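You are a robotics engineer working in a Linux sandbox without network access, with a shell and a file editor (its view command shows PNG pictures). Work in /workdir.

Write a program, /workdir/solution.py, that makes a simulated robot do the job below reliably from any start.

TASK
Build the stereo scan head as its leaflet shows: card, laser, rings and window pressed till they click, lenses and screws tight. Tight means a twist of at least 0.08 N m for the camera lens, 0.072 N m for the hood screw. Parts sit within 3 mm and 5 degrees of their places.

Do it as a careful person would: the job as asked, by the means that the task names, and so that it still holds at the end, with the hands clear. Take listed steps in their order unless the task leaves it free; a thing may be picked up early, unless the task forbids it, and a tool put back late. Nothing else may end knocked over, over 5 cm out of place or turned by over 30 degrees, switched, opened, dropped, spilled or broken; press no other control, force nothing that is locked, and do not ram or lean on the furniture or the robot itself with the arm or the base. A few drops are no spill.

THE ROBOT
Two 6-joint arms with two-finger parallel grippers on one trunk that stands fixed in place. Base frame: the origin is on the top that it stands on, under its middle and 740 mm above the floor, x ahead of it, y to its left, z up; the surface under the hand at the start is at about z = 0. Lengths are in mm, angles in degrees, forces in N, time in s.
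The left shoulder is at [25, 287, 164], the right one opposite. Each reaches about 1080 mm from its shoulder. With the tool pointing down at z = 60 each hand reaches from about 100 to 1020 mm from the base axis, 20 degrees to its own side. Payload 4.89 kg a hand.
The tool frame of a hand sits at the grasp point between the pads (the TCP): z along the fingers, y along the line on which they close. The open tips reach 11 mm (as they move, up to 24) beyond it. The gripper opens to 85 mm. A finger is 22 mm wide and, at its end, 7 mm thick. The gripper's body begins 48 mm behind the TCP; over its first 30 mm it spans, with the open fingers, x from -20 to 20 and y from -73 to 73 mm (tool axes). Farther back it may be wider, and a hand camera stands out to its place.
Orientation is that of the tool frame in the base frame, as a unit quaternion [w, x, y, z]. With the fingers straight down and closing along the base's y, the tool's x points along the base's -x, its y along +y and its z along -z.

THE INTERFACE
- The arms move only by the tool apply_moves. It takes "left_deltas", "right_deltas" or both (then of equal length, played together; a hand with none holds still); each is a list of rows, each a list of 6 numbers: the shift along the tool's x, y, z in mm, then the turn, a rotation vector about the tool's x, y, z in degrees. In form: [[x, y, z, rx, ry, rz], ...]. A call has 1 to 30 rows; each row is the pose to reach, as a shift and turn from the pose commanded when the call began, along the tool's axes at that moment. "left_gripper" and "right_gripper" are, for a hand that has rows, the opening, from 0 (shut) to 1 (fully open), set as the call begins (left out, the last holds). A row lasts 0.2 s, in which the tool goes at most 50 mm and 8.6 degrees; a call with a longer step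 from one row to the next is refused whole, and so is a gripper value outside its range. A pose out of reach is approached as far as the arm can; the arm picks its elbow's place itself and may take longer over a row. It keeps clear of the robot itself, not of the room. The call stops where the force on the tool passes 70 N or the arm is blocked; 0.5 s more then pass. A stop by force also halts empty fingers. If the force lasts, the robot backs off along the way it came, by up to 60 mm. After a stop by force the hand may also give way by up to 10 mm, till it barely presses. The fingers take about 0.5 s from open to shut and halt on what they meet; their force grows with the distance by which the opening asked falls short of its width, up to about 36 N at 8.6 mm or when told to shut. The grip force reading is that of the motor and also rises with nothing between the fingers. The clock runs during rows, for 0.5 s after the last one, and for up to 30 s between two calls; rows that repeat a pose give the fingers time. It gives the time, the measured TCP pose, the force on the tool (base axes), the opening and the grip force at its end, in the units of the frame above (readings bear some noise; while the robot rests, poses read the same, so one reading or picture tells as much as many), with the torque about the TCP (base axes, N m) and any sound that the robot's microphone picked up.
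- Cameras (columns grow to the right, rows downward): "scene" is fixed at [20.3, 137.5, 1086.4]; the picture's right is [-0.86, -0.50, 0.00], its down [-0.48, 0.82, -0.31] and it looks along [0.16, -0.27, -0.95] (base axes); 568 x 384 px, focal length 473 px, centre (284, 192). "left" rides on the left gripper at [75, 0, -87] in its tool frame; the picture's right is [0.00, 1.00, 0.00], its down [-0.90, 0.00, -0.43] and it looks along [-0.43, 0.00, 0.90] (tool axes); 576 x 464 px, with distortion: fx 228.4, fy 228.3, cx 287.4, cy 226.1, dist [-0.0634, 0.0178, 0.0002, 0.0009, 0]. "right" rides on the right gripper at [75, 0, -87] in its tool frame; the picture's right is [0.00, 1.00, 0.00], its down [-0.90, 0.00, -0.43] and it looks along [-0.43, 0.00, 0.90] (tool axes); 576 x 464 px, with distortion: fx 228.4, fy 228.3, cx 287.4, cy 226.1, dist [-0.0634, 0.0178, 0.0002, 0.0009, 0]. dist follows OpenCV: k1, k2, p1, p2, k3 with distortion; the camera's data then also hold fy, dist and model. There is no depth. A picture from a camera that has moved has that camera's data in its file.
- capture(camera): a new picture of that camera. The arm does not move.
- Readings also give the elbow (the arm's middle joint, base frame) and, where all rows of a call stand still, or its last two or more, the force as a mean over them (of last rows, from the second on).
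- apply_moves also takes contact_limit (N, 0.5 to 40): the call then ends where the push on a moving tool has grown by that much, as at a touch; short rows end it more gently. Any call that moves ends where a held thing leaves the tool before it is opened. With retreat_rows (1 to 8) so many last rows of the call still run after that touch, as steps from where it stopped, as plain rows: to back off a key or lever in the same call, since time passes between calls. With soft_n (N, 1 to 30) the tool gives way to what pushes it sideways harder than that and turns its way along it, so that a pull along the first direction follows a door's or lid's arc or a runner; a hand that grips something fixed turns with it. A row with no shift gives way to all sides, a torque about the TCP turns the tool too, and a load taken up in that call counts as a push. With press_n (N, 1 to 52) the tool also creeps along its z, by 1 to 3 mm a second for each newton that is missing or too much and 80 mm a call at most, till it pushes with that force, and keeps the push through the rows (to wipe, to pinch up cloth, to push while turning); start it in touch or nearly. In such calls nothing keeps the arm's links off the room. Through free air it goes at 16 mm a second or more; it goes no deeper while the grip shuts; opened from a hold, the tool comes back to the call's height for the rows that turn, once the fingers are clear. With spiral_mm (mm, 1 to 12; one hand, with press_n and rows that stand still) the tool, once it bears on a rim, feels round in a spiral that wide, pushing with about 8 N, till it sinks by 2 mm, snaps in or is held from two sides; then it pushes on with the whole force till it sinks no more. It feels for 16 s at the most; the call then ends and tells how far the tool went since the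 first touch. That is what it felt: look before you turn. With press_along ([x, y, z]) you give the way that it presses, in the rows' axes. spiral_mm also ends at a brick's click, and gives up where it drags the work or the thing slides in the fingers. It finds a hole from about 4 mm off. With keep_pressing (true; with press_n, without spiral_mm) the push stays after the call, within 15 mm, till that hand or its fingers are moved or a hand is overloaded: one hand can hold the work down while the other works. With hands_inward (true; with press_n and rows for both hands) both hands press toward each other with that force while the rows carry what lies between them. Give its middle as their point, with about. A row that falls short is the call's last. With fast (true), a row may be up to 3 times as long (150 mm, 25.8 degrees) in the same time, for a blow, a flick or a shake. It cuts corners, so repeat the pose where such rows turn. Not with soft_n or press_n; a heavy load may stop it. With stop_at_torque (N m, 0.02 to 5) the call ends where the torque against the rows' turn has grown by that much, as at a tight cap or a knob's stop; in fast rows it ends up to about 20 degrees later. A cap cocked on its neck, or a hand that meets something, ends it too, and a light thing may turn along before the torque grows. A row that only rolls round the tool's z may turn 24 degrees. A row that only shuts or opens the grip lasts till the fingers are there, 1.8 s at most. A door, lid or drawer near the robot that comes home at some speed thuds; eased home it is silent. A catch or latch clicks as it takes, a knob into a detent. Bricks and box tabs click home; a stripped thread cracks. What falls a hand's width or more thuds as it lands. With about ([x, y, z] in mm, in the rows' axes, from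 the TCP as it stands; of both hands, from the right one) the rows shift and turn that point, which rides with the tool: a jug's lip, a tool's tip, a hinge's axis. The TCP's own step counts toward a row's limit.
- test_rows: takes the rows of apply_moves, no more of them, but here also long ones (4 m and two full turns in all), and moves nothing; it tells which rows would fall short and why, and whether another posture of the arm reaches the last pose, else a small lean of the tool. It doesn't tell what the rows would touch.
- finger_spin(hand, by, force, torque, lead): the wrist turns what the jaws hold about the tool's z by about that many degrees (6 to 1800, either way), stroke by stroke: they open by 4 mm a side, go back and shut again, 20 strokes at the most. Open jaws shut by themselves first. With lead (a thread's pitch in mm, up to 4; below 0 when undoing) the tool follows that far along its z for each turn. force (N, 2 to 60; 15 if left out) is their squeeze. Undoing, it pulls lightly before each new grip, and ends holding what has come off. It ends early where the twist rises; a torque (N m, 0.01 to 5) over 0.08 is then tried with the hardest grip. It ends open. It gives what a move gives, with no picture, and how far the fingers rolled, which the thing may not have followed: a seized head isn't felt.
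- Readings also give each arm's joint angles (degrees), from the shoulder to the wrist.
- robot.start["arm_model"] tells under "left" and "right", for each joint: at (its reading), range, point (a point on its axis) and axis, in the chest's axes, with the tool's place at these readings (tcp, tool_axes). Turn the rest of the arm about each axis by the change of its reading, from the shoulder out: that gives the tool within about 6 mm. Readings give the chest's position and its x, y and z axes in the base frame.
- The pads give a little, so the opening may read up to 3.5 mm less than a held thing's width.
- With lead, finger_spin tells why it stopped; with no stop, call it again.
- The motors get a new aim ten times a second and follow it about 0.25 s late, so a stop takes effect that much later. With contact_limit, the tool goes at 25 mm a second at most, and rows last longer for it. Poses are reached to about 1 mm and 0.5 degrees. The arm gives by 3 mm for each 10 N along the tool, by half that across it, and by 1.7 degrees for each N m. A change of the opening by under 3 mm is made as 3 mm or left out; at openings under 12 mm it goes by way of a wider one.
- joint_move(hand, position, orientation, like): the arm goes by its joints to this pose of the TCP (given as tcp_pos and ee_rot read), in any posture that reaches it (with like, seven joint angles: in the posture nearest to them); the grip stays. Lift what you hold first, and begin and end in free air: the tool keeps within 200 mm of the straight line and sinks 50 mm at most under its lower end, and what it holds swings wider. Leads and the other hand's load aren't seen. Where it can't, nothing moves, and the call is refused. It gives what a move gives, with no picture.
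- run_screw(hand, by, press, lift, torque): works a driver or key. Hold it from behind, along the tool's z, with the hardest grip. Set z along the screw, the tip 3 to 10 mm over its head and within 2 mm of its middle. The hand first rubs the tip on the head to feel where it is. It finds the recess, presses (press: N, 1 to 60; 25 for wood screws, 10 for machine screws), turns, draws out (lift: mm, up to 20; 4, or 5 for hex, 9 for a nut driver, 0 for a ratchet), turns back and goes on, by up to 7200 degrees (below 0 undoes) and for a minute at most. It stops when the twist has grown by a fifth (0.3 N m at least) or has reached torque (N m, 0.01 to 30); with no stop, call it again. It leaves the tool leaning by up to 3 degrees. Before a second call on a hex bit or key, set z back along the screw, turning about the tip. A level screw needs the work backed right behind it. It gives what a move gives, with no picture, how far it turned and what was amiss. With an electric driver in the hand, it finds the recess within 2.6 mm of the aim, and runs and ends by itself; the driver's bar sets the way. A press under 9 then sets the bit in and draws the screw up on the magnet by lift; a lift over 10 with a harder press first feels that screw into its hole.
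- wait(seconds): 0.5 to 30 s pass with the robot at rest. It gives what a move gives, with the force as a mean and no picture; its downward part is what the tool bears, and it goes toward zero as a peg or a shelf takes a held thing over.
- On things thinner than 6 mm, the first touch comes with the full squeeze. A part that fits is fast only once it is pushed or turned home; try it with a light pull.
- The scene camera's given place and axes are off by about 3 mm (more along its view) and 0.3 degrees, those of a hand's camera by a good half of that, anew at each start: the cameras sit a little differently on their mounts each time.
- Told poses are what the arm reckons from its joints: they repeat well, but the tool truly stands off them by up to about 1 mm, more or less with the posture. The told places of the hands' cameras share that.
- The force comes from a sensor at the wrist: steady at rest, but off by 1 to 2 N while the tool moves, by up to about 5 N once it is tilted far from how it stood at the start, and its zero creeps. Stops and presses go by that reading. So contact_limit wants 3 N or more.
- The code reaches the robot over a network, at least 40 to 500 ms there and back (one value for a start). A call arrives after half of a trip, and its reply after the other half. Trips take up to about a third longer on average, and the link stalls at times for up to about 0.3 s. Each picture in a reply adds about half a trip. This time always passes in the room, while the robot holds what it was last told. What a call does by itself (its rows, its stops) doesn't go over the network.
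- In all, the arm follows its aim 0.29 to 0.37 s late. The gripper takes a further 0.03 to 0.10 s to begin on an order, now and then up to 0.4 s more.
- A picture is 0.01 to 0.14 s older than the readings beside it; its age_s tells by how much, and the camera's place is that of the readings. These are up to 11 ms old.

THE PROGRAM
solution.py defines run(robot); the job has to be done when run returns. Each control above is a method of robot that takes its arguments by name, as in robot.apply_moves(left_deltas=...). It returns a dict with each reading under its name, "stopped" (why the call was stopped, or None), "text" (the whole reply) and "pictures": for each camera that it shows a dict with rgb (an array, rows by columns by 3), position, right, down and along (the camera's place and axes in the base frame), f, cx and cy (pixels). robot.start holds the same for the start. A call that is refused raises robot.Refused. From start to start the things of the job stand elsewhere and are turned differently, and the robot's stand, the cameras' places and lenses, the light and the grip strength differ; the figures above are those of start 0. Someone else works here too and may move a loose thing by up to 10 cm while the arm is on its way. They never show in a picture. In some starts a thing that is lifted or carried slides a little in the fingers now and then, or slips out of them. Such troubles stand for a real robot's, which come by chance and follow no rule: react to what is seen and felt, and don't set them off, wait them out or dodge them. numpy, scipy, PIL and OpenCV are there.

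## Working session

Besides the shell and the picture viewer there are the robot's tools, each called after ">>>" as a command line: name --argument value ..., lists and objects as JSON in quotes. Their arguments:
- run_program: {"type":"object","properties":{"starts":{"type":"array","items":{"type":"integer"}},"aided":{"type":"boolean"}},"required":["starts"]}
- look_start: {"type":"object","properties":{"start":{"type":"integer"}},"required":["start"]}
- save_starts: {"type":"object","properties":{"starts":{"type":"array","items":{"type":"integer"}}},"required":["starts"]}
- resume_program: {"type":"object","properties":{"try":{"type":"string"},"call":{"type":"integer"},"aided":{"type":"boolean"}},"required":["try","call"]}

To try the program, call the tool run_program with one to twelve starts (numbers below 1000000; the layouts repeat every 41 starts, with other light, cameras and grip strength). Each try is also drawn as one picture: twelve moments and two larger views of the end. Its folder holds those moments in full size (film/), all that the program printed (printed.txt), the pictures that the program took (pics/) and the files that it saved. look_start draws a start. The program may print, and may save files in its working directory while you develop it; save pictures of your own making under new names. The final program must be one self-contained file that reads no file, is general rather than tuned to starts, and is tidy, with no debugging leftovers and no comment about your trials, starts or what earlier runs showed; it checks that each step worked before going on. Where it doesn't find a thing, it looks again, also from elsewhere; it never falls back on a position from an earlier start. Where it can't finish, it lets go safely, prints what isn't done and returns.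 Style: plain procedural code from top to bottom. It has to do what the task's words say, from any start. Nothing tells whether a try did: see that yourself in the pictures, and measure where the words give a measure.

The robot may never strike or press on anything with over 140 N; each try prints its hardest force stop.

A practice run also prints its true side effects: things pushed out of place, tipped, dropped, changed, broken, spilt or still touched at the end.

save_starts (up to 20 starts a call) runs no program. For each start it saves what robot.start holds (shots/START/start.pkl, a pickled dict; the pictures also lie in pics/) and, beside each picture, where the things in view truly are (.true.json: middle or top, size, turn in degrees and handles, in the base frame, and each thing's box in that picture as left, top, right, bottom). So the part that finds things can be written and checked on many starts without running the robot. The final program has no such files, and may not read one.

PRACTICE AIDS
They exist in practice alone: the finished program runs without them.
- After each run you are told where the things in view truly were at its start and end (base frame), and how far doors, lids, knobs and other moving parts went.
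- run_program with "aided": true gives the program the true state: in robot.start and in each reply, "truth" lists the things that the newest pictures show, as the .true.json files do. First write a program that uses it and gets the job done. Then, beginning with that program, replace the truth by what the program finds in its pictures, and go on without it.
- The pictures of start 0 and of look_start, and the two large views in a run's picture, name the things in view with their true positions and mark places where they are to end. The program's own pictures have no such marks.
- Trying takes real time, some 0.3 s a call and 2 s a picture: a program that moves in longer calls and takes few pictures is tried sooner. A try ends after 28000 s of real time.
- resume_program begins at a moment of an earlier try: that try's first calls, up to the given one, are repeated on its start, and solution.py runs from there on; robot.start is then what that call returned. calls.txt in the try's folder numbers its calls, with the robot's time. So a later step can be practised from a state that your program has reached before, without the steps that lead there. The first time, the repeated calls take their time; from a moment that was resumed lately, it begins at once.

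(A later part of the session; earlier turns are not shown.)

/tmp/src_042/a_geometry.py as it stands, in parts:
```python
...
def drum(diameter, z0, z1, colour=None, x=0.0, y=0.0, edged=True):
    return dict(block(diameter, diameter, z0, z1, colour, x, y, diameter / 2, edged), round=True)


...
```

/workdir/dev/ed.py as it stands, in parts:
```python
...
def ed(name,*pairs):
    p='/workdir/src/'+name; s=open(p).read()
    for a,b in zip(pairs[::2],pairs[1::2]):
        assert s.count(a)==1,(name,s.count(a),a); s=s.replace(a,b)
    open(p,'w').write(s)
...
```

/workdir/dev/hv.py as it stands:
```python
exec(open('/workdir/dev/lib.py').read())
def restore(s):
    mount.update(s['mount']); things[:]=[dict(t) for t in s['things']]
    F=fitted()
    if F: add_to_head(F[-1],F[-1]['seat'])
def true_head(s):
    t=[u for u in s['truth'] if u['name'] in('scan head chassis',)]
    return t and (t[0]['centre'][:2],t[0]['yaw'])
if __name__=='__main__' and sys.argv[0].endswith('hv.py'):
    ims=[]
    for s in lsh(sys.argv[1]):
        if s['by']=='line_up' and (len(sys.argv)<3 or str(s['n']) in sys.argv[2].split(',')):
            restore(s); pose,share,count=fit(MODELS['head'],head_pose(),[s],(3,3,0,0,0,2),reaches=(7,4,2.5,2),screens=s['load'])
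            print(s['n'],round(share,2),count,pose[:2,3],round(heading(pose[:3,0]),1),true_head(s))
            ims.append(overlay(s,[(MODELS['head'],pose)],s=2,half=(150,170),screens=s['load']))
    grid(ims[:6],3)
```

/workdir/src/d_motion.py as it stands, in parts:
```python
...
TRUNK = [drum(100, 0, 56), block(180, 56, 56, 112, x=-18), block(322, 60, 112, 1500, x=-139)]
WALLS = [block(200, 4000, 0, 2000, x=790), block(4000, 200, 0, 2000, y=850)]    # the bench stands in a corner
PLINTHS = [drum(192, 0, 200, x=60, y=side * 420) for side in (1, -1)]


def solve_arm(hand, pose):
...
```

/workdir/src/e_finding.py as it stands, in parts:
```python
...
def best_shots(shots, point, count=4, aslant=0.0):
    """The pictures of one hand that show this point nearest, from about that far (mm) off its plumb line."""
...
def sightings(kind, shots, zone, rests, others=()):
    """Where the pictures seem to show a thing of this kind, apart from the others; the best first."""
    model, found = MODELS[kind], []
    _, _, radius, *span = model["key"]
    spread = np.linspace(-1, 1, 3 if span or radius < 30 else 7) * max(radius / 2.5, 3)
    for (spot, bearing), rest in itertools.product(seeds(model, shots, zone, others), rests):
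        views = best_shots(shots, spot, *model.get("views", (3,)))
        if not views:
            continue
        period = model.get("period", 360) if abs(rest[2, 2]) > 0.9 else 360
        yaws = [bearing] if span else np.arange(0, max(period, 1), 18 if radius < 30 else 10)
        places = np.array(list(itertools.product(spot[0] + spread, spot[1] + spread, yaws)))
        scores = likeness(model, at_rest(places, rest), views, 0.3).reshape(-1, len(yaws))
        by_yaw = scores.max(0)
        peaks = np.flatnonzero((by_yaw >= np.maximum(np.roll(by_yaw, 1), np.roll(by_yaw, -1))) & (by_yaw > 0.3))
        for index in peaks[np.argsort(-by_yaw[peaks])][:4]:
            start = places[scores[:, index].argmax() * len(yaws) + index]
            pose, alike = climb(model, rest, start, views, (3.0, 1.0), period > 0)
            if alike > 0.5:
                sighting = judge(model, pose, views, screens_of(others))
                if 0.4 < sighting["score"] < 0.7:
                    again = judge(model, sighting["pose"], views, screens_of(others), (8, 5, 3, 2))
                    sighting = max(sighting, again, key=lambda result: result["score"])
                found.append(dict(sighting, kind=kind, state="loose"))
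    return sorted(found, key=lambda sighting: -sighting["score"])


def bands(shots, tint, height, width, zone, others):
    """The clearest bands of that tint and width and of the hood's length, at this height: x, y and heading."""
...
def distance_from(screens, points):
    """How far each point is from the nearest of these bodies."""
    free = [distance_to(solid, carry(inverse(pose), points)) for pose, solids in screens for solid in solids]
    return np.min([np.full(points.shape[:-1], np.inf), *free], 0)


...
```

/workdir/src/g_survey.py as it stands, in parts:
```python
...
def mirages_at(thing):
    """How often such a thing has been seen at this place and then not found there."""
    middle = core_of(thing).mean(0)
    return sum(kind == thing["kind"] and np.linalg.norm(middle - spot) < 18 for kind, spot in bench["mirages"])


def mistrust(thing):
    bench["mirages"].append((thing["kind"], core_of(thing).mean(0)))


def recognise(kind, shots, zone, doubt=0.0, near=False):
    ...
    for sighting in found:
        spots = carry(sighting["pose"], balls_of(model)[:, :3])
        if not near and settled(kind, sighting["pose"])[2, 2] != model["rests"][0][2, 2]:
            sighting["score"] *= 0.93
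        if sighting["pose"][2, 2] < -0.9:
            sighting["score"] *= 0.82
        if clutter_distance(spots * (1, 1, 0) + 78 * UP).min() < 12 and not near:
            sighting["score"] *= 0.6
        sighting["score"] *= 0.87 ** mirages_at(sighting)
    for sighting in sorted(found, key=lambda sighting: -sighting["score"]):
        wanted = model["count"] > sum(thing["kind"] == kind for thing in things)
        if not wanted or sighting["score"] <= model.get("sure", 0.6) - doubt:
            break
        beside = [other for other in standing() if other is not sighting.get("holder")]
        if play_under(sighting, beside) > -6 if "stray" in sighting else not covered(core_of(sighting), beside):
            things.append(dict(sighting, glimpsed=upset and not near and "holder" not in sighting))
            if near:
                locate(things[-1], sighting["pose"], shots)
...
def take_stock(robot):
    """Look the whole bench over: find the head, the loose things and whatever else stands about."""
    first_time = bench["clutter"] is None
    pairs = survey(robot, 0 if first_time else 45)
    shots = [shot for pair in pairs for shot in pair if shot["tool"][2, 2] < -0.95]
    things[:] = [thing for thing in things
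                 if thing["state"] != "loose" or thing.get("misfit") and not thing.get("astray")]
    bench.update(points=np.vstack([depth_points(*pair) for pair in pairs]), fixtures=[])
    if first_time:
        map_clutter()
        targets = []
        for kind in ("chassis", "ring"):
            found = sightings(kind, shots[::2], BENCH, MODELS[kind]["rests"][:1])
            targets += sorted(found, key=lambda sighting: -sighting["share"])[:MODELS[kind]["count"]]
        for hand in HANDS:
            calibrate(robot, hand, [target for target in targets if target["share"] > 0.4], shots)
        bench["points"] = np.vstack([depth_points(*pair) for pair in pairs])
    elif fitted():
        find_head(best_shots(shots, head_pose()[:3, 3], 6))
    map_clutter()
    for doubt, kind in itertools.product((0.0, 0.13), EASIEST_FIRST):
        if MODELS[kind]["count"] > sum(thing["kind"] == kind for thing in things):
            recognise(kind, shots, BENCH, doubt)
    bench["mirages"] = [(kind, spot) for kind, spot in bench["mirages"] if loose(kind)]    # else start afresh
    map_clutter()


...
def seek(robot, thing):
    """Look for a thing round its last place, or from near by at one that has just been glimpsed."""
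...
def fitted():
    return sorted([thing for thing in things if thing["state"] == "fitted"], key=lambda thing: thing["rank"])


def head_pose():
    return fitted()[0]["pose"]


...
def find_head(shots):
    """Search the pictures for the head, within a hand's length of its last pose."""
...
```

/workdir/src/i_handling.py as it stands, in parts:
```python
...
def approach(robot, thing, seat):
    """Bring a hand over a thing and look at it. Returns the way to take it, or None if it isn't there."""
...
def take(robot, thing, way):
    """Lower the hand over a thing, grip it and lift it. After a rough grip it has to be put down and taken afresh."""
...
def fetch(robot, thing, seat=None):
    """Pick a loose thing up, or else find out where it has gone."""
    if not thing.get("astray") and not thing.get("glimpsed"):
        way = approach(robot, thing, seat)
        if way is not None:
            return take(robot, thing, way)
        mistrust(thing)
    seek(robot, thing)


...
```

```bash
cd /workdir; sed -i 's/if f\[.score.\]>0.62:/if f["score"]>0.62 and best_shots(shots,p,3):/' dev/sv2.py
(H=0 python3 dev/sv2.py 039,042 screw > /tmp/o0 2>&1 &  H=1 python3 dev/sv2.py 039,042 screw > /tmp/o1 2>&1; wait); cat /tmp/o0 /tmp/o1 | grep 042; python3 -c "
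import cv2,numpy as np
a=[cv2.imread('/workdir/v/f%d.png'%i) for i in (0,1)]; a=[x for x in a if x is not None]; h=max(x.shape[0] for x in a)
cv2.imwrite('/workdir/v/a.png',np.hstack([cv2.copyMakeBorder(x,0,h-x.shape[0],0,5,0) for x in a])[:1000])"
```

```text
042_start101 [0.86 0.86] false 0.69 0.64 0.75 [ -10. -399.    4.] clut 0.0
042_start42 [0.83 0.81] false 0.56 0.66 0.48 [   2. -392.    4.] clut 0.0
042_start45 [0.87 0.87] false 0.62 0.62 0.63 [625. 174.   4.] clut 0.0
042_start47 [0.85 0.84] false 0.59 0.7 0.5 [   2. -391.    4.] clut 0.0
042_start50 [0.89 0.84] false 0.55 0.75 0.39 [   0. -391.    4.] clut 0.0
042_start54 [0.84 0.74] false 0.6 0.71 0.5 [552. 348.   4.] clut 0.0
042_start41 [0.86 0.82] false 0.64 0.97 0.42 [ -11. -399.    4.] clut 0.0
042_start43 [0.91 0.73] false 0.64 0.77 0.54 [499. 346.   4.] clut 0.0
042_start46 [0.92 0.83] false 0.55 0.76 0.39 [484. 208.   4.] clut 0.0
042_start48 [0.86 0.83] false 0.6 0.79 0.45 [  -9. -404.    4.] clut 0.0
042_start51 [0.84 0.78] false 0.8 0.93 0.68 [  -9. -402.    4.] clut 0.0
042_start98 [0.88 0.86] false 0.64 0.94 0.44 [ -10. -396.    4.] clut 0.0
```

View /workdir/v/a.png

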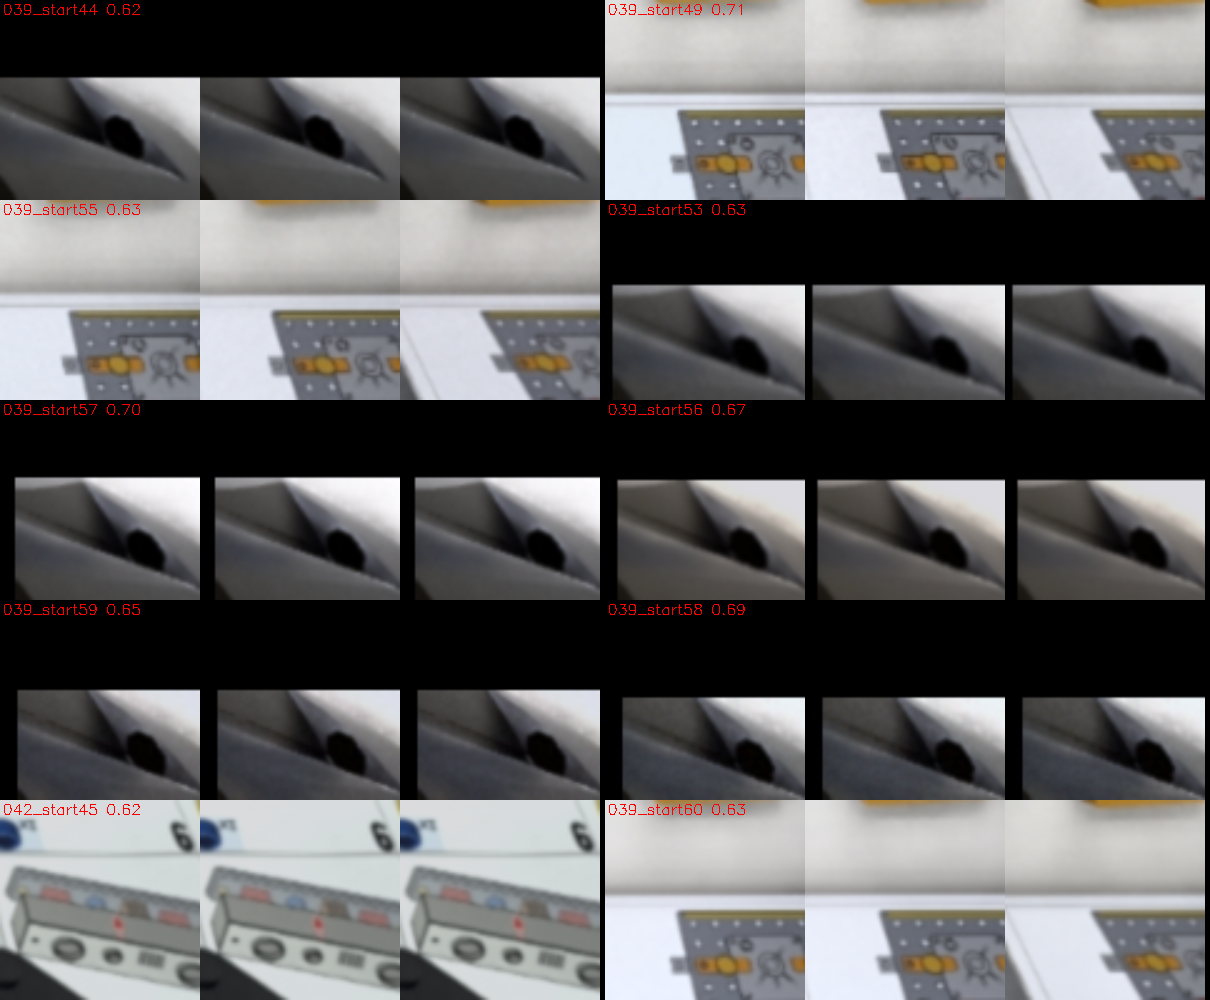

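```bash
cd /workdir; cat dev/ed.py | head -30; cat > /tmp/e.py <<'EOF'
exec(open('/workdir/dev/ed.py').read())
ed('e_finding.py','''                found.append(dict(sighting, kind=kind, state="loose"))
    return sorted(found, key=lambda sighting: -sighting["score"])


def bands''','''                sighting["score"] *= 0.9 if len(shots) > len(views) == 1 else 1.0
                found.append(dict(sighting, kind=kind, state="loose"))
    return sorted(found, key=lambda sighting: -sighting["score"])


def bands''')
ed('g_survey.py','''        sighting["score"] *= 0.87 ** mirages_at(sighting)
''','''        sighting["score"] *= 0.87 ** mirages_at(sighting) * (distance_from(ROBOT, spots.mean(0)) > 0)
''','''    elif fitted():
        find_head(best_shots(shots, head_pose()[:3, 3], 6))
''','''    elif fitted():
        find_head(best_shots(shots, head_pose()[:3, 3], 6) or shots)
''')
ed('d_motion.py','''PLINTHS = [drum(192, 0, 200, x=60, y=side * 420) for side in (1, -1)]
''','''PLINTHS = [drum(192, 0, 200, x=60, y=side * 420) for side in (1, -1)]
ROBOT = [(np.eye(4), TRUNK + [dict(plinth, half=plinth["half"] - (8, 8, 0)) for plinth in PLINTHS])]
''')
ed('i_handling.py','''    if not thing.get("astray") and not thing.get("glimpsed"):
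        way = approach(robot, thing, seat)
        if way is not None:
            return take(robot, thing, way)
        mistrust(thing)
    seek(robot, thing)
''','''    if thing.get("astray") or thing.get("glimpsed"):
        seek(robot, thing)
    elif (way := approach(robot, thing, seat)) is not None:
        take(robot, thing, way)
    else:
        try:
            seek(robot, thing)
        finally:
            mistrust(thing)
''')
EOF
python3 /tmp/e.py; (H=0 python3 dev/sv.py 039,042 card,module,laser,window,ring,lens,sink,screw > /tmp/o0 2>&1 &  H=1 python3 dev/sv.py 039,042 card,module,laser,window,ring,lens,sink,screw > /tmp/o1 2>&1; wait); cat /tmp/o0 /tmp/o1
```

```text
import sys
def ed(name,*pairs):
    p='/workdir/src/'+name; s=open(p).read()
    for a,b in zip(pairs[::2],pairs[1::2]):
        assert s.count(a)==1,(name,s.count(a),a); s=s.replace(a,b)
    open(p,'w').write(s)
def defn(name,fn,text):
    """replace (or delete) a top-level function"""
    import re
    p='/workdir/src/'+name; s=open(p).read()
    m=re.search(r'^def '+fn+r'\(.*?(?=^\S|\Z)',s,re.S|re.M)
    m=re.search(r'^def '+fn+r'\(.*\n(?:(?:[ \t].*)?\n)*',s,re.M); assert m,fn
    tail=s[m.end():]
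    open(p,'w').write(s[:m.start()]+(text.strip('\n')+'\n'+('\n\n' if tail else '') if text.strip() else '')+tail)
card real [0 0 0 0 0 0 0] 0.0 false [0.2  0.18 0.18 0.16 0.13 0.12 0.12 0.12]
module real [0.81 0.81 0.82 0.83 0.83 0.83 0.83] 0.84 false [0 0 0 0 0 0 0 0]
laser real [0.76 0.79 0.83 0.84 0.84 0.85 0.89] 0.85 false [0.38 0.32 0.3  0.29 0.29 0.28 0.27 0.26]
window real [0.72 0.78 0.85 0.87 0.9  0.9  0.91] 0.9 false [0.44 0.43 0.39 0.39 0.35 0.35 0.34 0.33]
ring real [0.68 0.71 0.73 0.73 0.74 0.74 0.75] 0.78 false [0.45 0.43 0.42 0.41 0.38 0.36 0.35 0.33]
lens real [0.73 0.78 0.79 0.79 0.82 0.83 0.83] 0.86 false [0.57 0.55 0.53 0.51 0.5  0.49 0.48 0.46]
sink real [0.75 0.77 0.78 0.81 0.82 0.84 0.84] 0.84 false [0.41 0.41 0.41 0.41 0.39 0.38 0.37 0.37]
screw real [0.74 0.74 0.79 0.81 0.83 0.84 0.84] 0.86 false [0.63 0.63 0.62 0.6  0.59 0.59 0.56 0.56]
card real [0 0 0 0 0 0 0] 0.0 false [0.21 0.21 0.19 0.19 0.19 0.16 0.13 0.12]
module real [0.73 0.77 0.79 0.79 0.81 0.82 0.83] 0.83 false [0 0 0 0 0 0 0 0]
laser real [0.73 0.81 0.82 0.88 0.88 0.88 0.89] 0.88 false [0.36 0.34 0.32 0.3  0.3  0.3  0.29 0.26]
window real [0.76 0.83 0.85 0.85 0.85 0.87 0.89] 0.87 false [0.36 0.36 0.36 0.34 0.34 0.33 0.33 0.32]
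ring real [0.68 0.69 0.72 0.73 0.74 0.75 0.75] 0.79 false [0.4  0.38 0.37 0.37 0.33 0.33 0.31 0.31]
lens real [0.8  0.81 0.82 0.83 0.84 0.85 0.85] 0.87 false [0.56 0.55 0.53 0.52 0.51 0.51 0.51 0.49]
sink real [0.66 0.75 0.79 0.79 0.81 0.81 0.82] 0.81 false [0.46 0.45 0.45 0.43 0.42 0.41 0.4  0.37]
screw real [0.73 0.77 0.78 0.8  0.81 0.82 0.82] 0.83 false [0.72 0.71 0.64 0.64 0.63 0.6  0.58 0.57]
```

```bash
cd /workdir; dev/mk 2400; python3 -c "import ast;ast.parse(open('solution.py').read())"; python3 -m pyflakes solution.py 2>/dev/null | head
```

```text
ok
```

>>> run_program --starts '[41,42,46,54,20,21,22,23,24,25,26,27]'

```text
start 41: the program ran to its end; ended at 1703 s after 807 calls; force stops 0; side effects: none; picture: runs/043_start41/film.png
truly, at the start (base frame, mm): scan head chassis middle [253.0, -59.0, 23.0], turned -92.0 degrees; copper heat sink middle [153.0, -127.0, 17.0], turned 129.0 degrees; camera module middle [16.0, 81.0, 18.0], turned 173.0 degrees; camera module middle [361.0, 216.0, 18.0], turned 138.0 degrees; scan head hood middle [353.0, -50.0, 25.0], turned -90.0 degrees; circuit card middle [379.0, -276.0, 22.0], turned -68.0 degrees; laser module middle [428.0, -173.0, 10.0], turned 91.0 degrees; camera lens middle [139.0, 86.0, 13.0], turned 40.0 degrees; camera lens middle [103.0, -49.0, 13.0], turned -162.0 degrees; lamp ring middle [302.0, 146.0, 6.0], turned -112.0 degrees; lamp ring middle [544.0, 219.0, 6.0], turned -63.0 degrees; laser window middle [156.0, -209.0, 8.0], turned -72.0 degrees; set-up leaflet middle [591.0, 520.0, 133.0], turned -90.0 degrees; scan head leaflet middle [589.0, -84.0, 133.0], turned -93.0 degrees; target tower middle [335.0, 272.0, 52.0], turned -90.0 degrees; target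 tower middle [335.0, 328.0, 52.0], turned -90.0 degrees
truly, at the end (base frame, mm): scan head chassis middle [255.0, -58.0, 23.0], turned -104.0 degrees; camera module middle [272.0, 8.0, 24.0], turned 167.0 degrees; scan head hood middle [255.0, -59.0, 31.0], turned -104.0 degrees; camera lens middle [238.0, -124.0, 58.0], turned 170.0 degrees; camera lens middle [272.0, 8.0, 58.0], turned -43.0 degrees; hood screw middle [280.0, 43.0, 40.0], turned -27.0 degrees; lamp ring middle [272.0, 7.0, 56.0], turned -34.0 degrees; lamp ring middle [239.0, -124.0, 56.0], turned 162.0 degrees; laser window middle [247.0, -77.0, 57.0], turned 166.0 degrees; set-up leaflet middle [591.0, 520.0, 133.0], turned -90.0 degrees; target tower middle [335.0, 328.0, 52.0], turned -90.0 degrees
chassis: done
card: done
sink: done
laser: done
module: done
module: done
hood: done
the screw is not tight; trying again
screw: done
the screw is not tight; trying again
screw: done
lens: done
lens: done
ring: done
ring: done
window: done
The scan head is built.

start 42: the program ran to its end; ended at 1779 s after 839 calls; force stops 0; side effects: none; picture: runs/043_start42/film.png
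truly, at the start (base frame, mm): scan head chassis middle [188.0, -75.0, 23.0], turned 174.0 degrees; copper heat sink middle [241.0, 9.0, 17.0], turned -95.0 degrees; camera module middle [105.0, 110.0, 18.0], turned 29.0 degrees; camera module middle [87.0, 192.0, 18.0], turned 111.0 degrees; scan head hood middle [360.0, -63.0, 25.0], turned -92.0 degrees; circuit card middle [362.0, -271.0, 22.0], turned -59.0 degrees; laser module middle [509.0, -313.0, 10.0], turned 177.0 degrees; camera lens middle [238.0, 102.0, 13.0], turned 133.0 degrees; camera lens middle [149.0, 38.0, 13.0], turned 108.0 degrees; hood screw middle [424.0, -172.0, 3.0], turned -144.0 degrees; lamp ring middle [417.0, 130.0, 6.0], turned 180.0 degrees; lamp ring middle [339.0, 198.0, 6.0], turned 19.0 degrees; laser window middle [188.0, -210.0, 8.0], turned -94.0 degrees; target tower middle [335.0, 272.0, 52.0], turned -90.0 degrees; scan head leaflet middle [592.0, -56.0, 133.0], turned -91.0 degrees; target tower middle [335.0, 328.0, 52.0], turned -90.0 degrees
truly, at the end (base frame, mm): camera module middle [248.0, -71.0, 24.0], turned 11.0 degrees; scan head hood middle [181.0, -84.0, 31.0], turned -169.0 degrees; camera lens middle [114.0, -96.0, 58.0], turned -107.0 degrees; camera lens middle [248.0, -71.0, 58.0], turned 86.0 degrees; lamp ring middle [115.0, -97.0, 55.0], turned -35.0 degrees; hood screw middle [283.0, -65.0, 40.0], turned 141.0 degrees; lamp ring middle [248.0, -72.0, 55.0], turned -92.0 degrees; laser window middle [161.0, -84.0, 57.0], turned 77.0 degrees; set-up leaflet middle [592.0, 520.0, 133.0], turned -90.0 degrees; target tower middle [335.0, 328.0, 52.0], turned -90.0 degrees
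chassis: done
card: done
sink: done
laser: done
module: done
module: done
hood: done
the head does not keep still; trying again
the head does not keep still; trying again
the head does not keep still; trying again
screw: done
screw: done
lens: done
lens: done
ring: done
ring: done
window: done
The scan head is built.

start 46: the program ran to its end; ended at 1977 s after 879 calls; force stops 0; side effects: none; picture: runs/043_start46/film.png
truly, at the start (base frame, mm): scan head chassis middle [258.0, -50.0, 23.0], turned -90.0 degrees; copper heat sink middle [125.0, -83.0, 17.0], turned -64.0 degrees; camera module middle [183.0, -63.0, 18.0], turned -57.0 degrees; camera module middle [407.0, 70.0, 18.0], turned -104.0 degrees; scan head hood middle [35.0, -198.0, 25.0], turned 76.0 degrees; circuit card middle [385.0, -276.0, 22.0], turned -94.0 degrees; laser module middle [216.0, -296.0, 10.0], turned 163.0 degrees; camera lens middle [133.0, 42.0, 13.0], turned 68.0 degrees; camera lens middle [222.0, 204.0, 13.0], turned 155.0 degrees; hood screw middle [452.0, -195.0, 3.0], turned 145.0 degrees; lamp ring middle [316.0, 138.0, 6.0], turned -110.0 degrees; hood screw middle [361.0, 20.0, 3.0], turned 12.0 degrees; lamp ring middle [341.0, -78.0, 6.0], turned 87.0 degrees; laser window middle [313.0, -403.0, 8.0], turned -64.0 degrees; scan head leaflet middle [580.0, 43.0, 133.0], turned -89.0 degrees; card and screw holder middle [362.0, -274.0, 8.0], turned -94.0 degrees
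truly, at the end (base frame, mm): scan head chassis middle [261.0, -55.0, 23.0], turned -93.0 degrees; camera module middle [265.0, 12.0, 24.0], turned 87.0 degrees; scan head hood middle [261.0, -56.0, 31.0], turned -94.0 degrees; camera lens middle [256.0, -124.0, 58.0], turned -20.0 degrees; camera lens middle [265.0, 12.0, 58.0], turned -19.0 degrees; hood screw middle [267.0, 48.0, 40.0], turned -156.0 degrees; lamp ring middle [265.0, 12.0, 55.0], turned -20.0 degrees; lamp ring middle [256.0, -124.0, 56.0], turned -7.0 degrees; laser window middle [255.0, -76.0, 57.0], turned -34.0 degrees; set-up leaflet middle [592.0, 520.0, 133.0], turned -90.0 degrees; target tower middle [335.0, 328.0, 52.0], turned -90.0 degrees
chassis: done
card: done
sink: done
laser: done
module: done
module: done
hood: done
the screw slipped out of the right hand; trying again
the screw slipped out of the right hand; trying again
screw: done
the screw slipped out of the left hand; trying again
the screw slipped out of the left hand; trying again
screw: done
lens: done
lens: done
ring: done
the ring does not go in; trying again
ring: done
window: done
The scan head is built.

start 54: the program ran to its end; ended at 2268 s after 927 calls; force stops 0; side effects: none; picture: runs/043_start54/film.png
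truly, at the start (base frame, mm): scan head chassis middle [218.0, -374.0, 23.0], turned 92.0 degrees; copper heat sink middle [195.0, -94.0, 17.0], turned 47.0 degrees; camera module middle [215.0, 139.0, 18.0], turned 0.0 degrees; camera module middle [130.0, -106.0, 18.0], turned 30.0 degrees; scan head hood middle [355.0, -71.0, 25.0], turned -75.0 degrees; circuit card middle [385.0, -301.0, 22.0], turned -91.0 degrees; laser module middle [453.0, -364.0, 10.0], turned 147.0 degrees; camera lens middle [92.0, 5.0, 13.0], turned 130.0 degrees; camera lens middle [270.0, 137.0, 13.0], turned 178.0 degrees; hood screw middle [234.0, -80.0, 3.0], turned 156.0 degrees; lamp ring middle [444.0, 118.0, 6.0], turned -74.0 degrees; hood screw middle [250.0, -147.0, 3.0], turned -126.0 degrees; lamp ring middle [584.0, 78.0, 6.0], turned 80.0 degrees; laser window middle [117.0, -202.0, 8.0], turned -153.0 degrees; cross screwdriver middle [477.0, -72.0, 15.0], turned -85.0 degrees; scan head leaflet middle [632.0, -223.0, 133.0], turned -92.0 degrees
truly, at the end (base frame, mm): scan head chassis middle [165.0, 64.0, 23.0], turned 120.0 degrees; camera module middle [200.0, 5.0, 24.0], turned -148.0 degrees; scan head hood middle [166.0, 64.0, 31.0], turned 120.0 degrees; camera lens middle [200.0, 5.0, 58.0], turned 29.0 degrees; camera lens middle [131.0, 122.0, 58.0], turned 21.0 degrees; hood screw middle [218.0, -26.0, 40.0], turned -107.0 degrees; lamp ring middle [131.0, 123.0, 55.0], turned 46.0 degrees; lamp ring middle [200.0, 5.0, 55.0], turned -45.0 degrees; laser window middle [159.0, 83.0, 57.0], turned 151.0 degrees; set-up leaflet middle [642.0, 470.0, 133.0], turned -90.0 degrees; target tower middle [385.0, 278.0, 52.0], turned -90.0 degrees
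chassis: done
card: done
sink: done
laser: done
module: done
module: done
hood: done
screw: done
screw: done
lens: done
lens: done
ring: done
ring: done
the window does not go in; trying again
the window does not go in; trying again
the window does not go in; trying again
window: done
The scan head is built.

start 20: the program ran to its end; ended at 1457 s after 727 calls; force stops 0; side effects: none; picture: runs/043_start20/film.png
truly, at the start (base frame, mm): scan head chassis middle [301.0, -81.0, 23.0], turned -84.0 degrees; copper heat sink middle [435.0, -225.0, 17.0], turned -30.0 degrees; camera module middle [397.0, 50.0, 18.0], turned -157.0 degrees; camera module middle [248.0, 93.0, 18.0], turned 170.0 degrees; scan head hood middle [130.0, 36.0, 25.0], turned 103.0 degrees; circuit card middle [312.0, -366.0, 22.0], turned -99.0 degrees; laser module middle [389.0, -63.0, 10.0], turned -163.0 degrees; camera lens middle [190.0, -242.0, 13.0], turned 83.0 degrees; camera lens middle [467.0, 193.0, 13.0], turned -170.0 degrees; hood screw middle [507.0, -346.0, 3.0], turned -138.0 degrees; lamp ring middle [329.0, 138.0, 6.0], turned 61.0 degrees; hood screw middle [468.0, -304.0, 3.0], turned 165.0 degrees; lamp ring middle [424.0, 118.0, 6.0], turned -101.0 degrees; laser window middle [413.0, -292.0, 8.0], turned -82.0 degrees; scan head leaflet middle [637.0, -85.0, 133.0], turned -89.0 degrees; target tower middle [385.0, 222.0, 52.0], turned -90.0 degrees
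truly, at the end (base frame, mm): scan head chassis middle [298.0, -79.0, 23.0], turned -92.0 degrees; camera module middle [300.0, -11.0, 24.0], turned -2.0 degrees; scan head hood middle [298.0, -79.0, 31.0], turned -92.0 degrees; camera lens middle [300.0, -11.0, 58.0], turned 161.0 degrees; camera lens middle [295.0, -147.0, 58.0], turned 177.0 degrees; hood screw middle [302.0, 25.0, 40.0], turned 10.0 degrees; lamp ring middle [295.0, -148.0, 55.0], turned -137.0 degrees; hood screw middle [293.0, -183.0, 40.0], turned 85.0 degrees; lamp ring middle [301.0, -11.0, 55.0], turned 103.0 degrees; laser window middle [293.0, -99.0, 57.0], turned 176.0 degrees; set-up leaflet middle [642.0, 470.0, 133.0], turned -90.0 degrees; target tower middle [385.0, 278.0, 52.0], turned -90.0 degrees
chassis: done
card: done
sink: done
laser: done
module: done
module: done
hood: done
screw: done
screw: done
lens: done
lens: done
ring: done
the ring does not go in; trying again
ring: done
window: done
The scan head is built.

start 21: the program ran to its end; ended at 1405 s after 760 calls; force stops 0; side effects: none; picture: runs/043_start21/film.png
truly, at the start (base frame, mm): scan head chassis middle [271.0, -88.0, 23.0], turned 107.0 degrees; copper heat sink middle [110.0, -120.0, 17.0], turned 43.0 degrees; camera module middle [337.0, -252.0, 18.0], turned 102.0 degrees; camera module middle [142.0, -41.0, 18.0], turned -25.0 degrees; scan head hood middle [386.0, -102.0, 25.0], turned -90.0 degrees; circuit card middle [385.0, -352.0, 22.0], turned -85.0 degrees; laser module middle [259.0, -384.0, 10.0], turned 158.0 degrees; camera lens middle [467.0, 104.0, 13.0], turned 70.0 degrees; camera lens middle [121.0, 103.0, 13.0], turned 146.0 degrees; lamp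 ring middle [378.0, 125.0, 6.0], turned 102.0 degrees; lamp ring middle [222.0, 81.0, 6.0], turned 110.0 degrees; laser window middle [451.0, -282.0, 8.0], turned 95.0 degrees; roller middle [383.0, -615.0, 27.0], turned 0.0 degrees; roller middle [323.0, -615.0, 27.0], turned 0.0 degrees; turntable leaflet middle [567.0, -815.0, 133.0], turned -90.0 degrees; cross screwdriver middle [508.0, -74.0, 15.0], turned -87.0 degrees
truly, at the end (base frame, mm): scan head chassis middle [270.0, -91.0, 23.0], turned 107.0 degrees; camera module middle [250.0, -27.0, 24.0], turned -163.0 degrees; camera module middle [290.0, -156.0, 24.0], turned 107.0 degrees; scan head hood middle [270.0, -92.0, 31.0], turned 107.0 degrees; circuit card middle [254.0, -96.0, 24.0], turned 107.0 degrees; laser module middle [268.0, -71.0, 27.0], turned -67.0 degrees; camera lens middle [467.0, 104.0, 13.0], turned 70.0 degrees; camera lens middle [121.0, 103.0, 13.0], turned 146.0 degrees; lamp ring middle [378.0, 125.0, 6.0], turned 102.0 degrees; hood screw middle [240.0, 8.0, 40.0], turned 66.0 degrees; lamp ring middle [222.0, 81.0, 6.0], turned 110.0 degrees; laser window middle [451.0, -282.0, 8.0], turned 95.0 degrees; set-up leaflet middle [642.0, 470.0, 133.0], turned -90.0 degrees
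chassis: done
card: done
sink: done
laser: done
module: done
module: done
hood: done
screw: done
the left hand missed the screw; trying again
there is no room to take the screw; trying again
there is no room to take the screw; trying again
there is no room to take the screw; trying again
there is no room to take the screw; trying again
there is no room to take the screw; trying again
there is no room to take the screw; trying again
there is no room to take the screw; trying again
there is no room to take the screw; trying again
there is no room to take the screw; trying again
there is no room to take the screw; trying again
there is no room to take the screw; trying again
there is no room to take the screw; trying again
there is no room to take the screw; trying again
there is no room to take the screw; trying again
there is no room to take the screw; trying again
there is no room to take the screw; trying again
there is no room to take the screw; trying again
there is no room to take the screw; trying again
there is no room to take the screw; trying again
there is no room to take the screw; trying again
not done: screw, lens, lens, ring, ring, window

start 22: the program ran to its end; ended at 1566 s after 736 calls; force stops 0; side effects: none; picture: runs/043_start22/film.png
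truly, at the start (base frame, mm): scan head chassis middle [268.0, -91.0, 23.0], turned -86.0 degrees; copper heat sink middle [184.0, -122.0, 17.0], turned -85.0 degrees; camera module middle [224.0, 83.0, 18.0], turned 154.0 degrees; camera module middle [110.0, 61.0, 18.0], turned 114.0 degrees; scan head hood middle [353.0, -50.0, 25.0], turned -90.0 degrees; circuit card middle [417.0, -264.0, 22.0], turned -90.0 degrees; laser module middle [103.0, -214.0, 10.0], turned 109.0 degrees; camera lens middle [356.0, 121.0, 13.0], turned -121.0 degrees; camera lens middle [150.0, 236.0, 13.0], turned -70.0 degrees; lamp ring middle [284.0, 166.0, 6.0], turned -109.0 degrees; hood screw middle [467.0, -133.0, 3.0], turned 161.0 degrees; lamp ring middle [434.0, 127.0, 6.0], turned -168.0 degrees; laser window middle [249.0, -381.0, 8.0], turned 64.0 degrees; scan head leaflet middle [600.0, -60.0, 133.0], turned -89.0 degrees; cross screwdriver middle [430.0, -46.0, 15.0], turned -86.0 degrees; target tower middle [335.0, 272.0, 52.0], turned -90.0 degrees
truly, at the end (base frame, mm): scan head chassis middle [270.0, -84.0, 23.0], turned -111.0 degrees; camera module middle [246.0, -148.0, 24.0], turned 71.0 degrees; camera module middle [294.0, -21.0, 24.0], turned 161.0 degrees; scan head hood middle [270.0, -84.0, 31.0], turned -111.0 degrees; laser module middle [259.0, -102.0, 27.0], turned -108.0 degrees; camera lens middle [246.0, -148.0, 58.0], turned 170.0 degrees; camera lens middle [294.0, -21.0, 58.0], turned -35.0 degrees; hood screw middle [233.0, -182.0, 40.0], turned -127.0 degrees; lamp ring middle [294.0, -20.0, 55.0], turned -38.0 degrees; lamp ring middle [246.0, -148.0, 55.0], turned -113.0 degrees; laser window middle [259.0, -101.0, 57.0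], turned 164.0 degrees; set-up leaflet middle [592.0, 520.0, 133.0], turned -90.0 degrees; target tower middle [335.0, 328.0, 52.0], turned -90.0 degrees
chassis: done
card: done
the sink slipped out of the left hand; trying again
sink: done
laser: done
module: done
module: done
hood: done
screw: done
screw: done
lens: done
lens: done
ring: done
ring: done
window: done
The scan head is built.

start 23: the program ran to its end; ended at 1747 s after 825 calls; force stops 0; side effects: none; picture: runs/043_start23/film.png
truly, at the start (base frame, mm): scan head chassis middle [367.0, -437.0, 23.0], turned 179.0 degrees; copper heat sink middle [303.0, -318.0, 17.0], turned -36.0 degrees; camera module middle [94.0, -110.0, 18.0], turned -68.0 degrees; camera module middle [189.0, 121.0, 18.0], turned 128.0 degrees; scan head hood middle [400.0, -60.0, 25.0], turned -88.0 degrees; circuit card middle [443.0, -296.0, 22.0], turned -79.0 degrees; laser module middle [173.0, -249.0, 10.0], turned -8.0 degrees; camera lens middle [403.0, 126.0, 13.0], turned 94.0 degrees; camera lens middle [300.0, 46.0, 13.0], turned 67.0 degrees; hood screw middle [510.0, -280.0, 3.0], turned 47.0 degrees; lamp ring middle [211.0, -157.0, 6.0], turned -33.0 degrees; hood screw middle [283.0, -208.0, 3.0], turned -77.0 degrees; lamp ring middle [485.0, 134.0, 6.0], turned 154.0 degrees; laser window middle [200.0, 6.0, 8.0], turned -6.0 degrees; scan head leaflet middle [644.0, -121.0, 133.0], turned -90.0 degrees; cross screwdriver middle [481.0, -30.0, 15.0], turned -99.0 degrees
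truly, at the end (base frame, mm): scan head chassis middle [246.0, -60.0, 23.0], turned 162.0 degrees; camera module middle [181.0, -39.0, 24.0], turned 163.0 degrees; scan head hood middle [246.0, -60.0, 31.0], turned 162.0 degrees; laser module middle [228.0, -50.0, 27.0], turned -169.0 degrees; camera lens middle [181.0, -39.0, 58.0], turned -115.0 degrees; camera lens middle [310.0, -81.0, 58.0], turned 47.0 degrees; hood screw middle [345.0, -92.0, 40.0], turned 58.0 degrees; lamp ring middle [311.0, -81.0, 55.0], turned -65.0 degrees; lamp ring middle [181.0, -39.0, 55.0], turned -152.0 degrees; laser window middle [228.0, -50.0, 57.0], turned 72.0 degrees; set-up leaflet middle [642.0, 470.0, 133.0], turned -90.0 degrees
chassis: done
card: done
sink: done
laser: done
module: done
module: done
hood: done
the fingers have slid off the screw; trying again
screw: done
the left hand missed the screw; trying again
screw: done
lens: done
the right hand missed the lens; trying again
lens: done
ring: done
ring: done
window: done
The scan head is built.

start 24: the program ran to its end; ended at 1618 s after 718 calls; force stops 0; side effects: none; picture: runs/043_start24/film.png
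truly, at the start (base frame, mm): scan head chassis middle [271.0, -86.0, 23.0], turned -90.0 degrees; copper heat sink middle [114.0, -102.0, 17.0], turned -111.0 degrees; camera module middle [84.0, 35.0, 18.0], turned 96.0 degrees; camera module middle [137.0, -8.0, 18.0], turned -71.0 degrees; scan head hood middle [361.0, -54.0, 25.0], turned -89.0 degrees; circuit card middle [395.0, -271.0, 22.0], turned -98.0 degrees; laser module middle [435.0, -407.0, 10.0], turned 156.0 degrees; camera lens middle [139.0, 192.0, 13.0], turned -99.0 degrees; camera lens middle [330.0, 157.0, 13.0], turned -148.0 degrees; hood screw middle [472.0, -303.0, 3.0], turned -23.0 degrees; lamp ring middle [201.0, 123.0, 6.0], turned 102.0 degrees; lamp ring middle [439.0, 233.0, 6.0], turned 26.0 degrees; laser window middle [181.0, -293.0, 8.0], turned 43.0 degrees; scan head leaflet middle [598.0, -31.0, 133.0], turned -89.0 degrees; cross screwdriver middle [440.0, -76.0, 15.0], turned -83.0 degrees; roller middle [333.0, -565.0, 27.0], turned 0.0 degrees
truly, at the end (base frame, mm): scan head chassis middle [273.0, -87.0, 23.0], turned -97.0 degrees; camera module middle [281.0, -20.0, 24.0], turned -96.0 degrees; scan head hood middle [273.0, -88.0, 31.0], turned -97.0 degrees; camera lens middle [264.0, -155.0, 58.0], turned 175.0 degrees; camera lens middle [281.0, -20.0, 58.0], turned -21.0 degrees; lamp ring middle [282.0, -20.0, 56.0], turned -173.0 degrees; lamp ring middle [264.0, -155.0, 56.0], turned -102.0 degrees; laser window middle [266.0, -107.0, 58.0], turned 66.0 degrees; set-up leaflet middle [591.0, 520.0, 133.0], turned -90.0 degrees; target tower middle [335.0, 328.0, 52.0], turned -90.0 degrees
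chassis: done
card: done
sink: done
laser: done
module: done
module: done
hood: done
screw: done
screw: done
lens: done
lens: done
ring: done
ring: done
window: done
The scan head is built.

start 25: the program ran to its end; ended at 330 s after 210 calls; force stops 0; side effects: none; picture: runs/043_start25/film.png
truly, at the start (base frame, mm): scan head chassis middle [298.0, -369.0, 23.0], turned -95.0 degrees; copper heat sink middle [237.0, -578.0, 17.0], turned 123.0 degrees; camera module middle [155.0, -589.0, 18.0], turned -10.0 degrees; camera module middle [459.0, -155.0, 18.0], turned 99.0 degrees; scan head hood middle [200.0, -365.0, 25.0], turned 96.0 degrees; circuit card middle [382.0, -680.0, 22.0], turned -94.0 degrees; laser module middle [119.0, -679.0, 10.0], turned -117.0 degrees; camera lens middle [406.0, -476.0, 13.0], turned -86.0 degrees; camera lens middle [462.0, -81.0, 13.0], turned -48.0 degrees; hood screw middle [438.0, -536.0, 3.0], turned -74.0 degrees; lamp ring middle [80.0, -256.0, 6.0], turned 105.0 degrees; lamp ring middle [419.0, -225.0, 6.0], turned -15.0 degrees; laser window middle [374.0, -396.0, 8.0], turned 73.0 degrees; target tower middle [385.0, -78.0, 52.0], turned -90.0 degrees; target tower middle [385.0, -22.0, 52.0], turned -90.0 degrees; thumb screw middle [323.0, -78.0, 39.0], turned -90.0 degrees
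truly, at the end (base frame, mm): scan head chassis middle [298.0, -369.0, 23.0], turned -95.0 degrees; copper heat sink middle [237.0, -578.0, 17.0], turned 123.0 degrees; camera module middle [155.0, -589.0, 18.0], turned -10.0 degrees; camera module middle [459.0, -155.0, 18.0], turned 99.0 degrees; scan head hood middle [200.0, -365.0, 25.0], turned 96.0 degrees; circuit card middle [382.0, -680.0, 22.0], turned -94.0 degrees; laser module middle [119.0, -679.0, 10.0], turned -117.0 degrees; camera lens middle [406.0, -476.0, 13.0], turned -86.0 degrees; camera lens middle [462.0, -81.0, 13.0], turned -48.0 degrees; hood screw middle [438.0, -536.0, 3.0], turned -74.0 degrees; lamp ring middle [80.0, -256.0, 6.0], turned 105.0 degrees; lamp ring middle [419.0, -225.0, 6.0], turned -15.0 degrees; laser window middle [374.0, -396.0, 8.0], turned 73.0 degrees; set-up leaflet middle [642.0, 170.0, 133.0], turned -90.0 degrees; cast pump cover middle [475.0, 170.0, 17.0], turned -90.0 degrees; target tower middle [385.0, -22.0, 52.0], turned -90.0 degrees
the left hand finds no free way; trying again
the left hand finds no free way; trying again
the left hand finds no free way; trying again
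the left hand finds no free way; trying again
the left hand finds no free way; trying again
the left hand finds no free way; trying again
the left hand finds no free way; trying again
not done: chassis, card, sink, laser, module, module, hood, screw, screw, lens, lens, ring, ring, window

start 26: the program ran to its end; ended at 1955 s after 923 calls; force stops 0; side effects: none; picture: runs/043_start26/film.png
truly, at the start (base frame, mm): scan head chassis middle [269.0, -44.0, 23.0], turned -93.0 degrees; copper heat sink middle [131.0, -131.0, 17.0], turned 5.0 degrees; camera module middle [344.0, 174.0, 18.0], turned -10.0 degrees; camera module middle [138.0, 153.0, 18.0], turned 125.0 degrees; scan head hood middle [363.0, -42.0, 25.0], turned -89.0 degrees; circuit card middle [382.0, -239.0, 22.0], turned -84.0 degrees; laser module middle [358.0, -369.0, 10.0], turned -52.0 degrees; camera lens middle [135.0, -232.0, 13.0], turned 162.0 degrees; camera lens middle [76.0, 111.0, 13.0], turned 106.0 degrees; lamp ring middle [107.0, -14.0, 6.0], turned 166.0 degrees; lamp ring middle [263.0, 187.0, 6.0], turned -170.0 degrees; laser window middle [229.0, -250.0, 8.0], turned 57.0 degrees; scan head leaflet middle [588.0, -17.0, 133.0], turned -91.0 degrees; cross screwdriver middle [439.0, -54.0, 15.0], turned -95.0 degrees; card and screw holder middle [360.0, -242.0, 8.0], turned -84.0 degrees; target tower middle [335.0, 272.0, 52.0], turned -90.0 degrees
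truly, at the end (base frame, mm): scan head chassis middle [278.0, -42.0, 23.0], turned -102.0 degrees; camera module middle [293.0, 24.0, 24.0], turned 79.0 degrees; scan head hood middle [278.0, -42.0, 31.0], turned -102.0 degrees; camera lens middle [264.0, -108.0, 58.0], turned -14.0 degrees; camera lens middle [293.0, 24.0, 58.0], turned 153.0 degrees; hood screw middle [300.0, 60.0, 40.0], turned -129.0 degrees; lamp ring middle [293.0, 24.0, 55.0], turned -117.0 degrees; lamp ring middle [264.0, -109.0, 56.0], turned -19.0 degrees; laser window middle [270.0, -61.0, 57.0], turned -132.0 degrees; set-up leaflet middle [591.0, 520.0, 133.0], turned -90.0 degrees; target tower middle [335.0, 328.0, 52.0], turned -90.0 degrees
chassis: done
card: done
sink: done
laser: done
module: done
module: done
hood: done
screw: done
the screw slipped out of the left hand; trying again
screw: done
lens: done
lens: done
ring: done
ring: done
the window does not go in; trying again
the window does not go in; trying again
the window does not go in; trying again
the window does not go in; trying again
the window does not go in; trying again
window: done
The scan head is built.

start 27: the program ran to its end; ended at 1682 s after 769 calls; force stops 0; side effects: none; picture: runs/043_start27/film.png
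truly, at the start (base frame, mm): scan head chassis middle [312.0, -122.0, 23.0], turned -89.0 degrees; copper heat sink middle [214.0, -17.0, 17.0], turned 159.0 degrees; camera module middle [211.0, -83.0, 18.0], turned -147.0 degrees; camera module middle [245.0, 165.0, 18.0], turned -56.0 degrees; scan head hood middle [401.0, -118.0, 25.0], turned -88.0 degrees; circuit card middle [447.0, -338.0, 22.0], turned -86.0 degrees; laser module middle [243.0, -284.0, 10.0], turned -95.0 degrees; camera lens middle [239.0, -173.0, 13.0], turned -17.0 degrees; camera lens middle [121.0, -63.0, 13.0], turned -138.0 degrees; hood screw middle [260.0, -379.0, 3.0], turned -121.0 degrees; lamp ring middle [569.0, 179.0, 6.0], turned 14.0 degrees; hood screw middle [90.0, -157.0, 3.0], turned 109.0 degrees; lamp ring middle [337.0, 86.0, 6.0], turned 112.0 degrees; laser window middle [458.0, -446.0, 8.0], turned 55.0 degrees; roller middle [383.0, -615.0, 27.0], turned 0.0 degrees; roller middle [323.0, -615.0, 27.0], turned 0.0 degrees
truly, at the end (base frame, mm): scan head chassis middle [302.0, -125.0, 23.0], turned -99.0 degrees; camera module middle [291.0, -192.0, 24.0], turned 82.0 degrees; scan head hood middle [302.0, -125.0, 31.0], turned -99.0 degrees; laser module middle [295.0, -145.0, 27.0], turned -98.0 degrees; camera lens middle [291.0, -192.0, 58.0], turned -19.0 degrees; camera lens middle [312.0, -58.0, 58.0], turned -23.0 degrees; hood screw middle [317.0, -23.0, 40.0], turned -92.0 degrees; lamp ring middle [312.0, -58.0, 55.0], turned 171.0 degrees; hood screw middle [286.0, -228.0, 40.0], turned -114.0 degrees; lamp ring middle [292.0, -192.0, 55.0], turned 0.0 degrees; laser window middle [295.0, -144.0, 57.0], turned -59.0 degrees; set-up leaflet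 middle [642.0, 470.0, 133.0], turned -90.0 degrees
chassis: done
card: done
sink: done
laser: done
module: done
module: done
hood: done
screw: done
the screw slipped out of the right hand; trying again
screw: done
lens: done
lens: done
ring: done
ring: done
window: done
The scan head is built.
```

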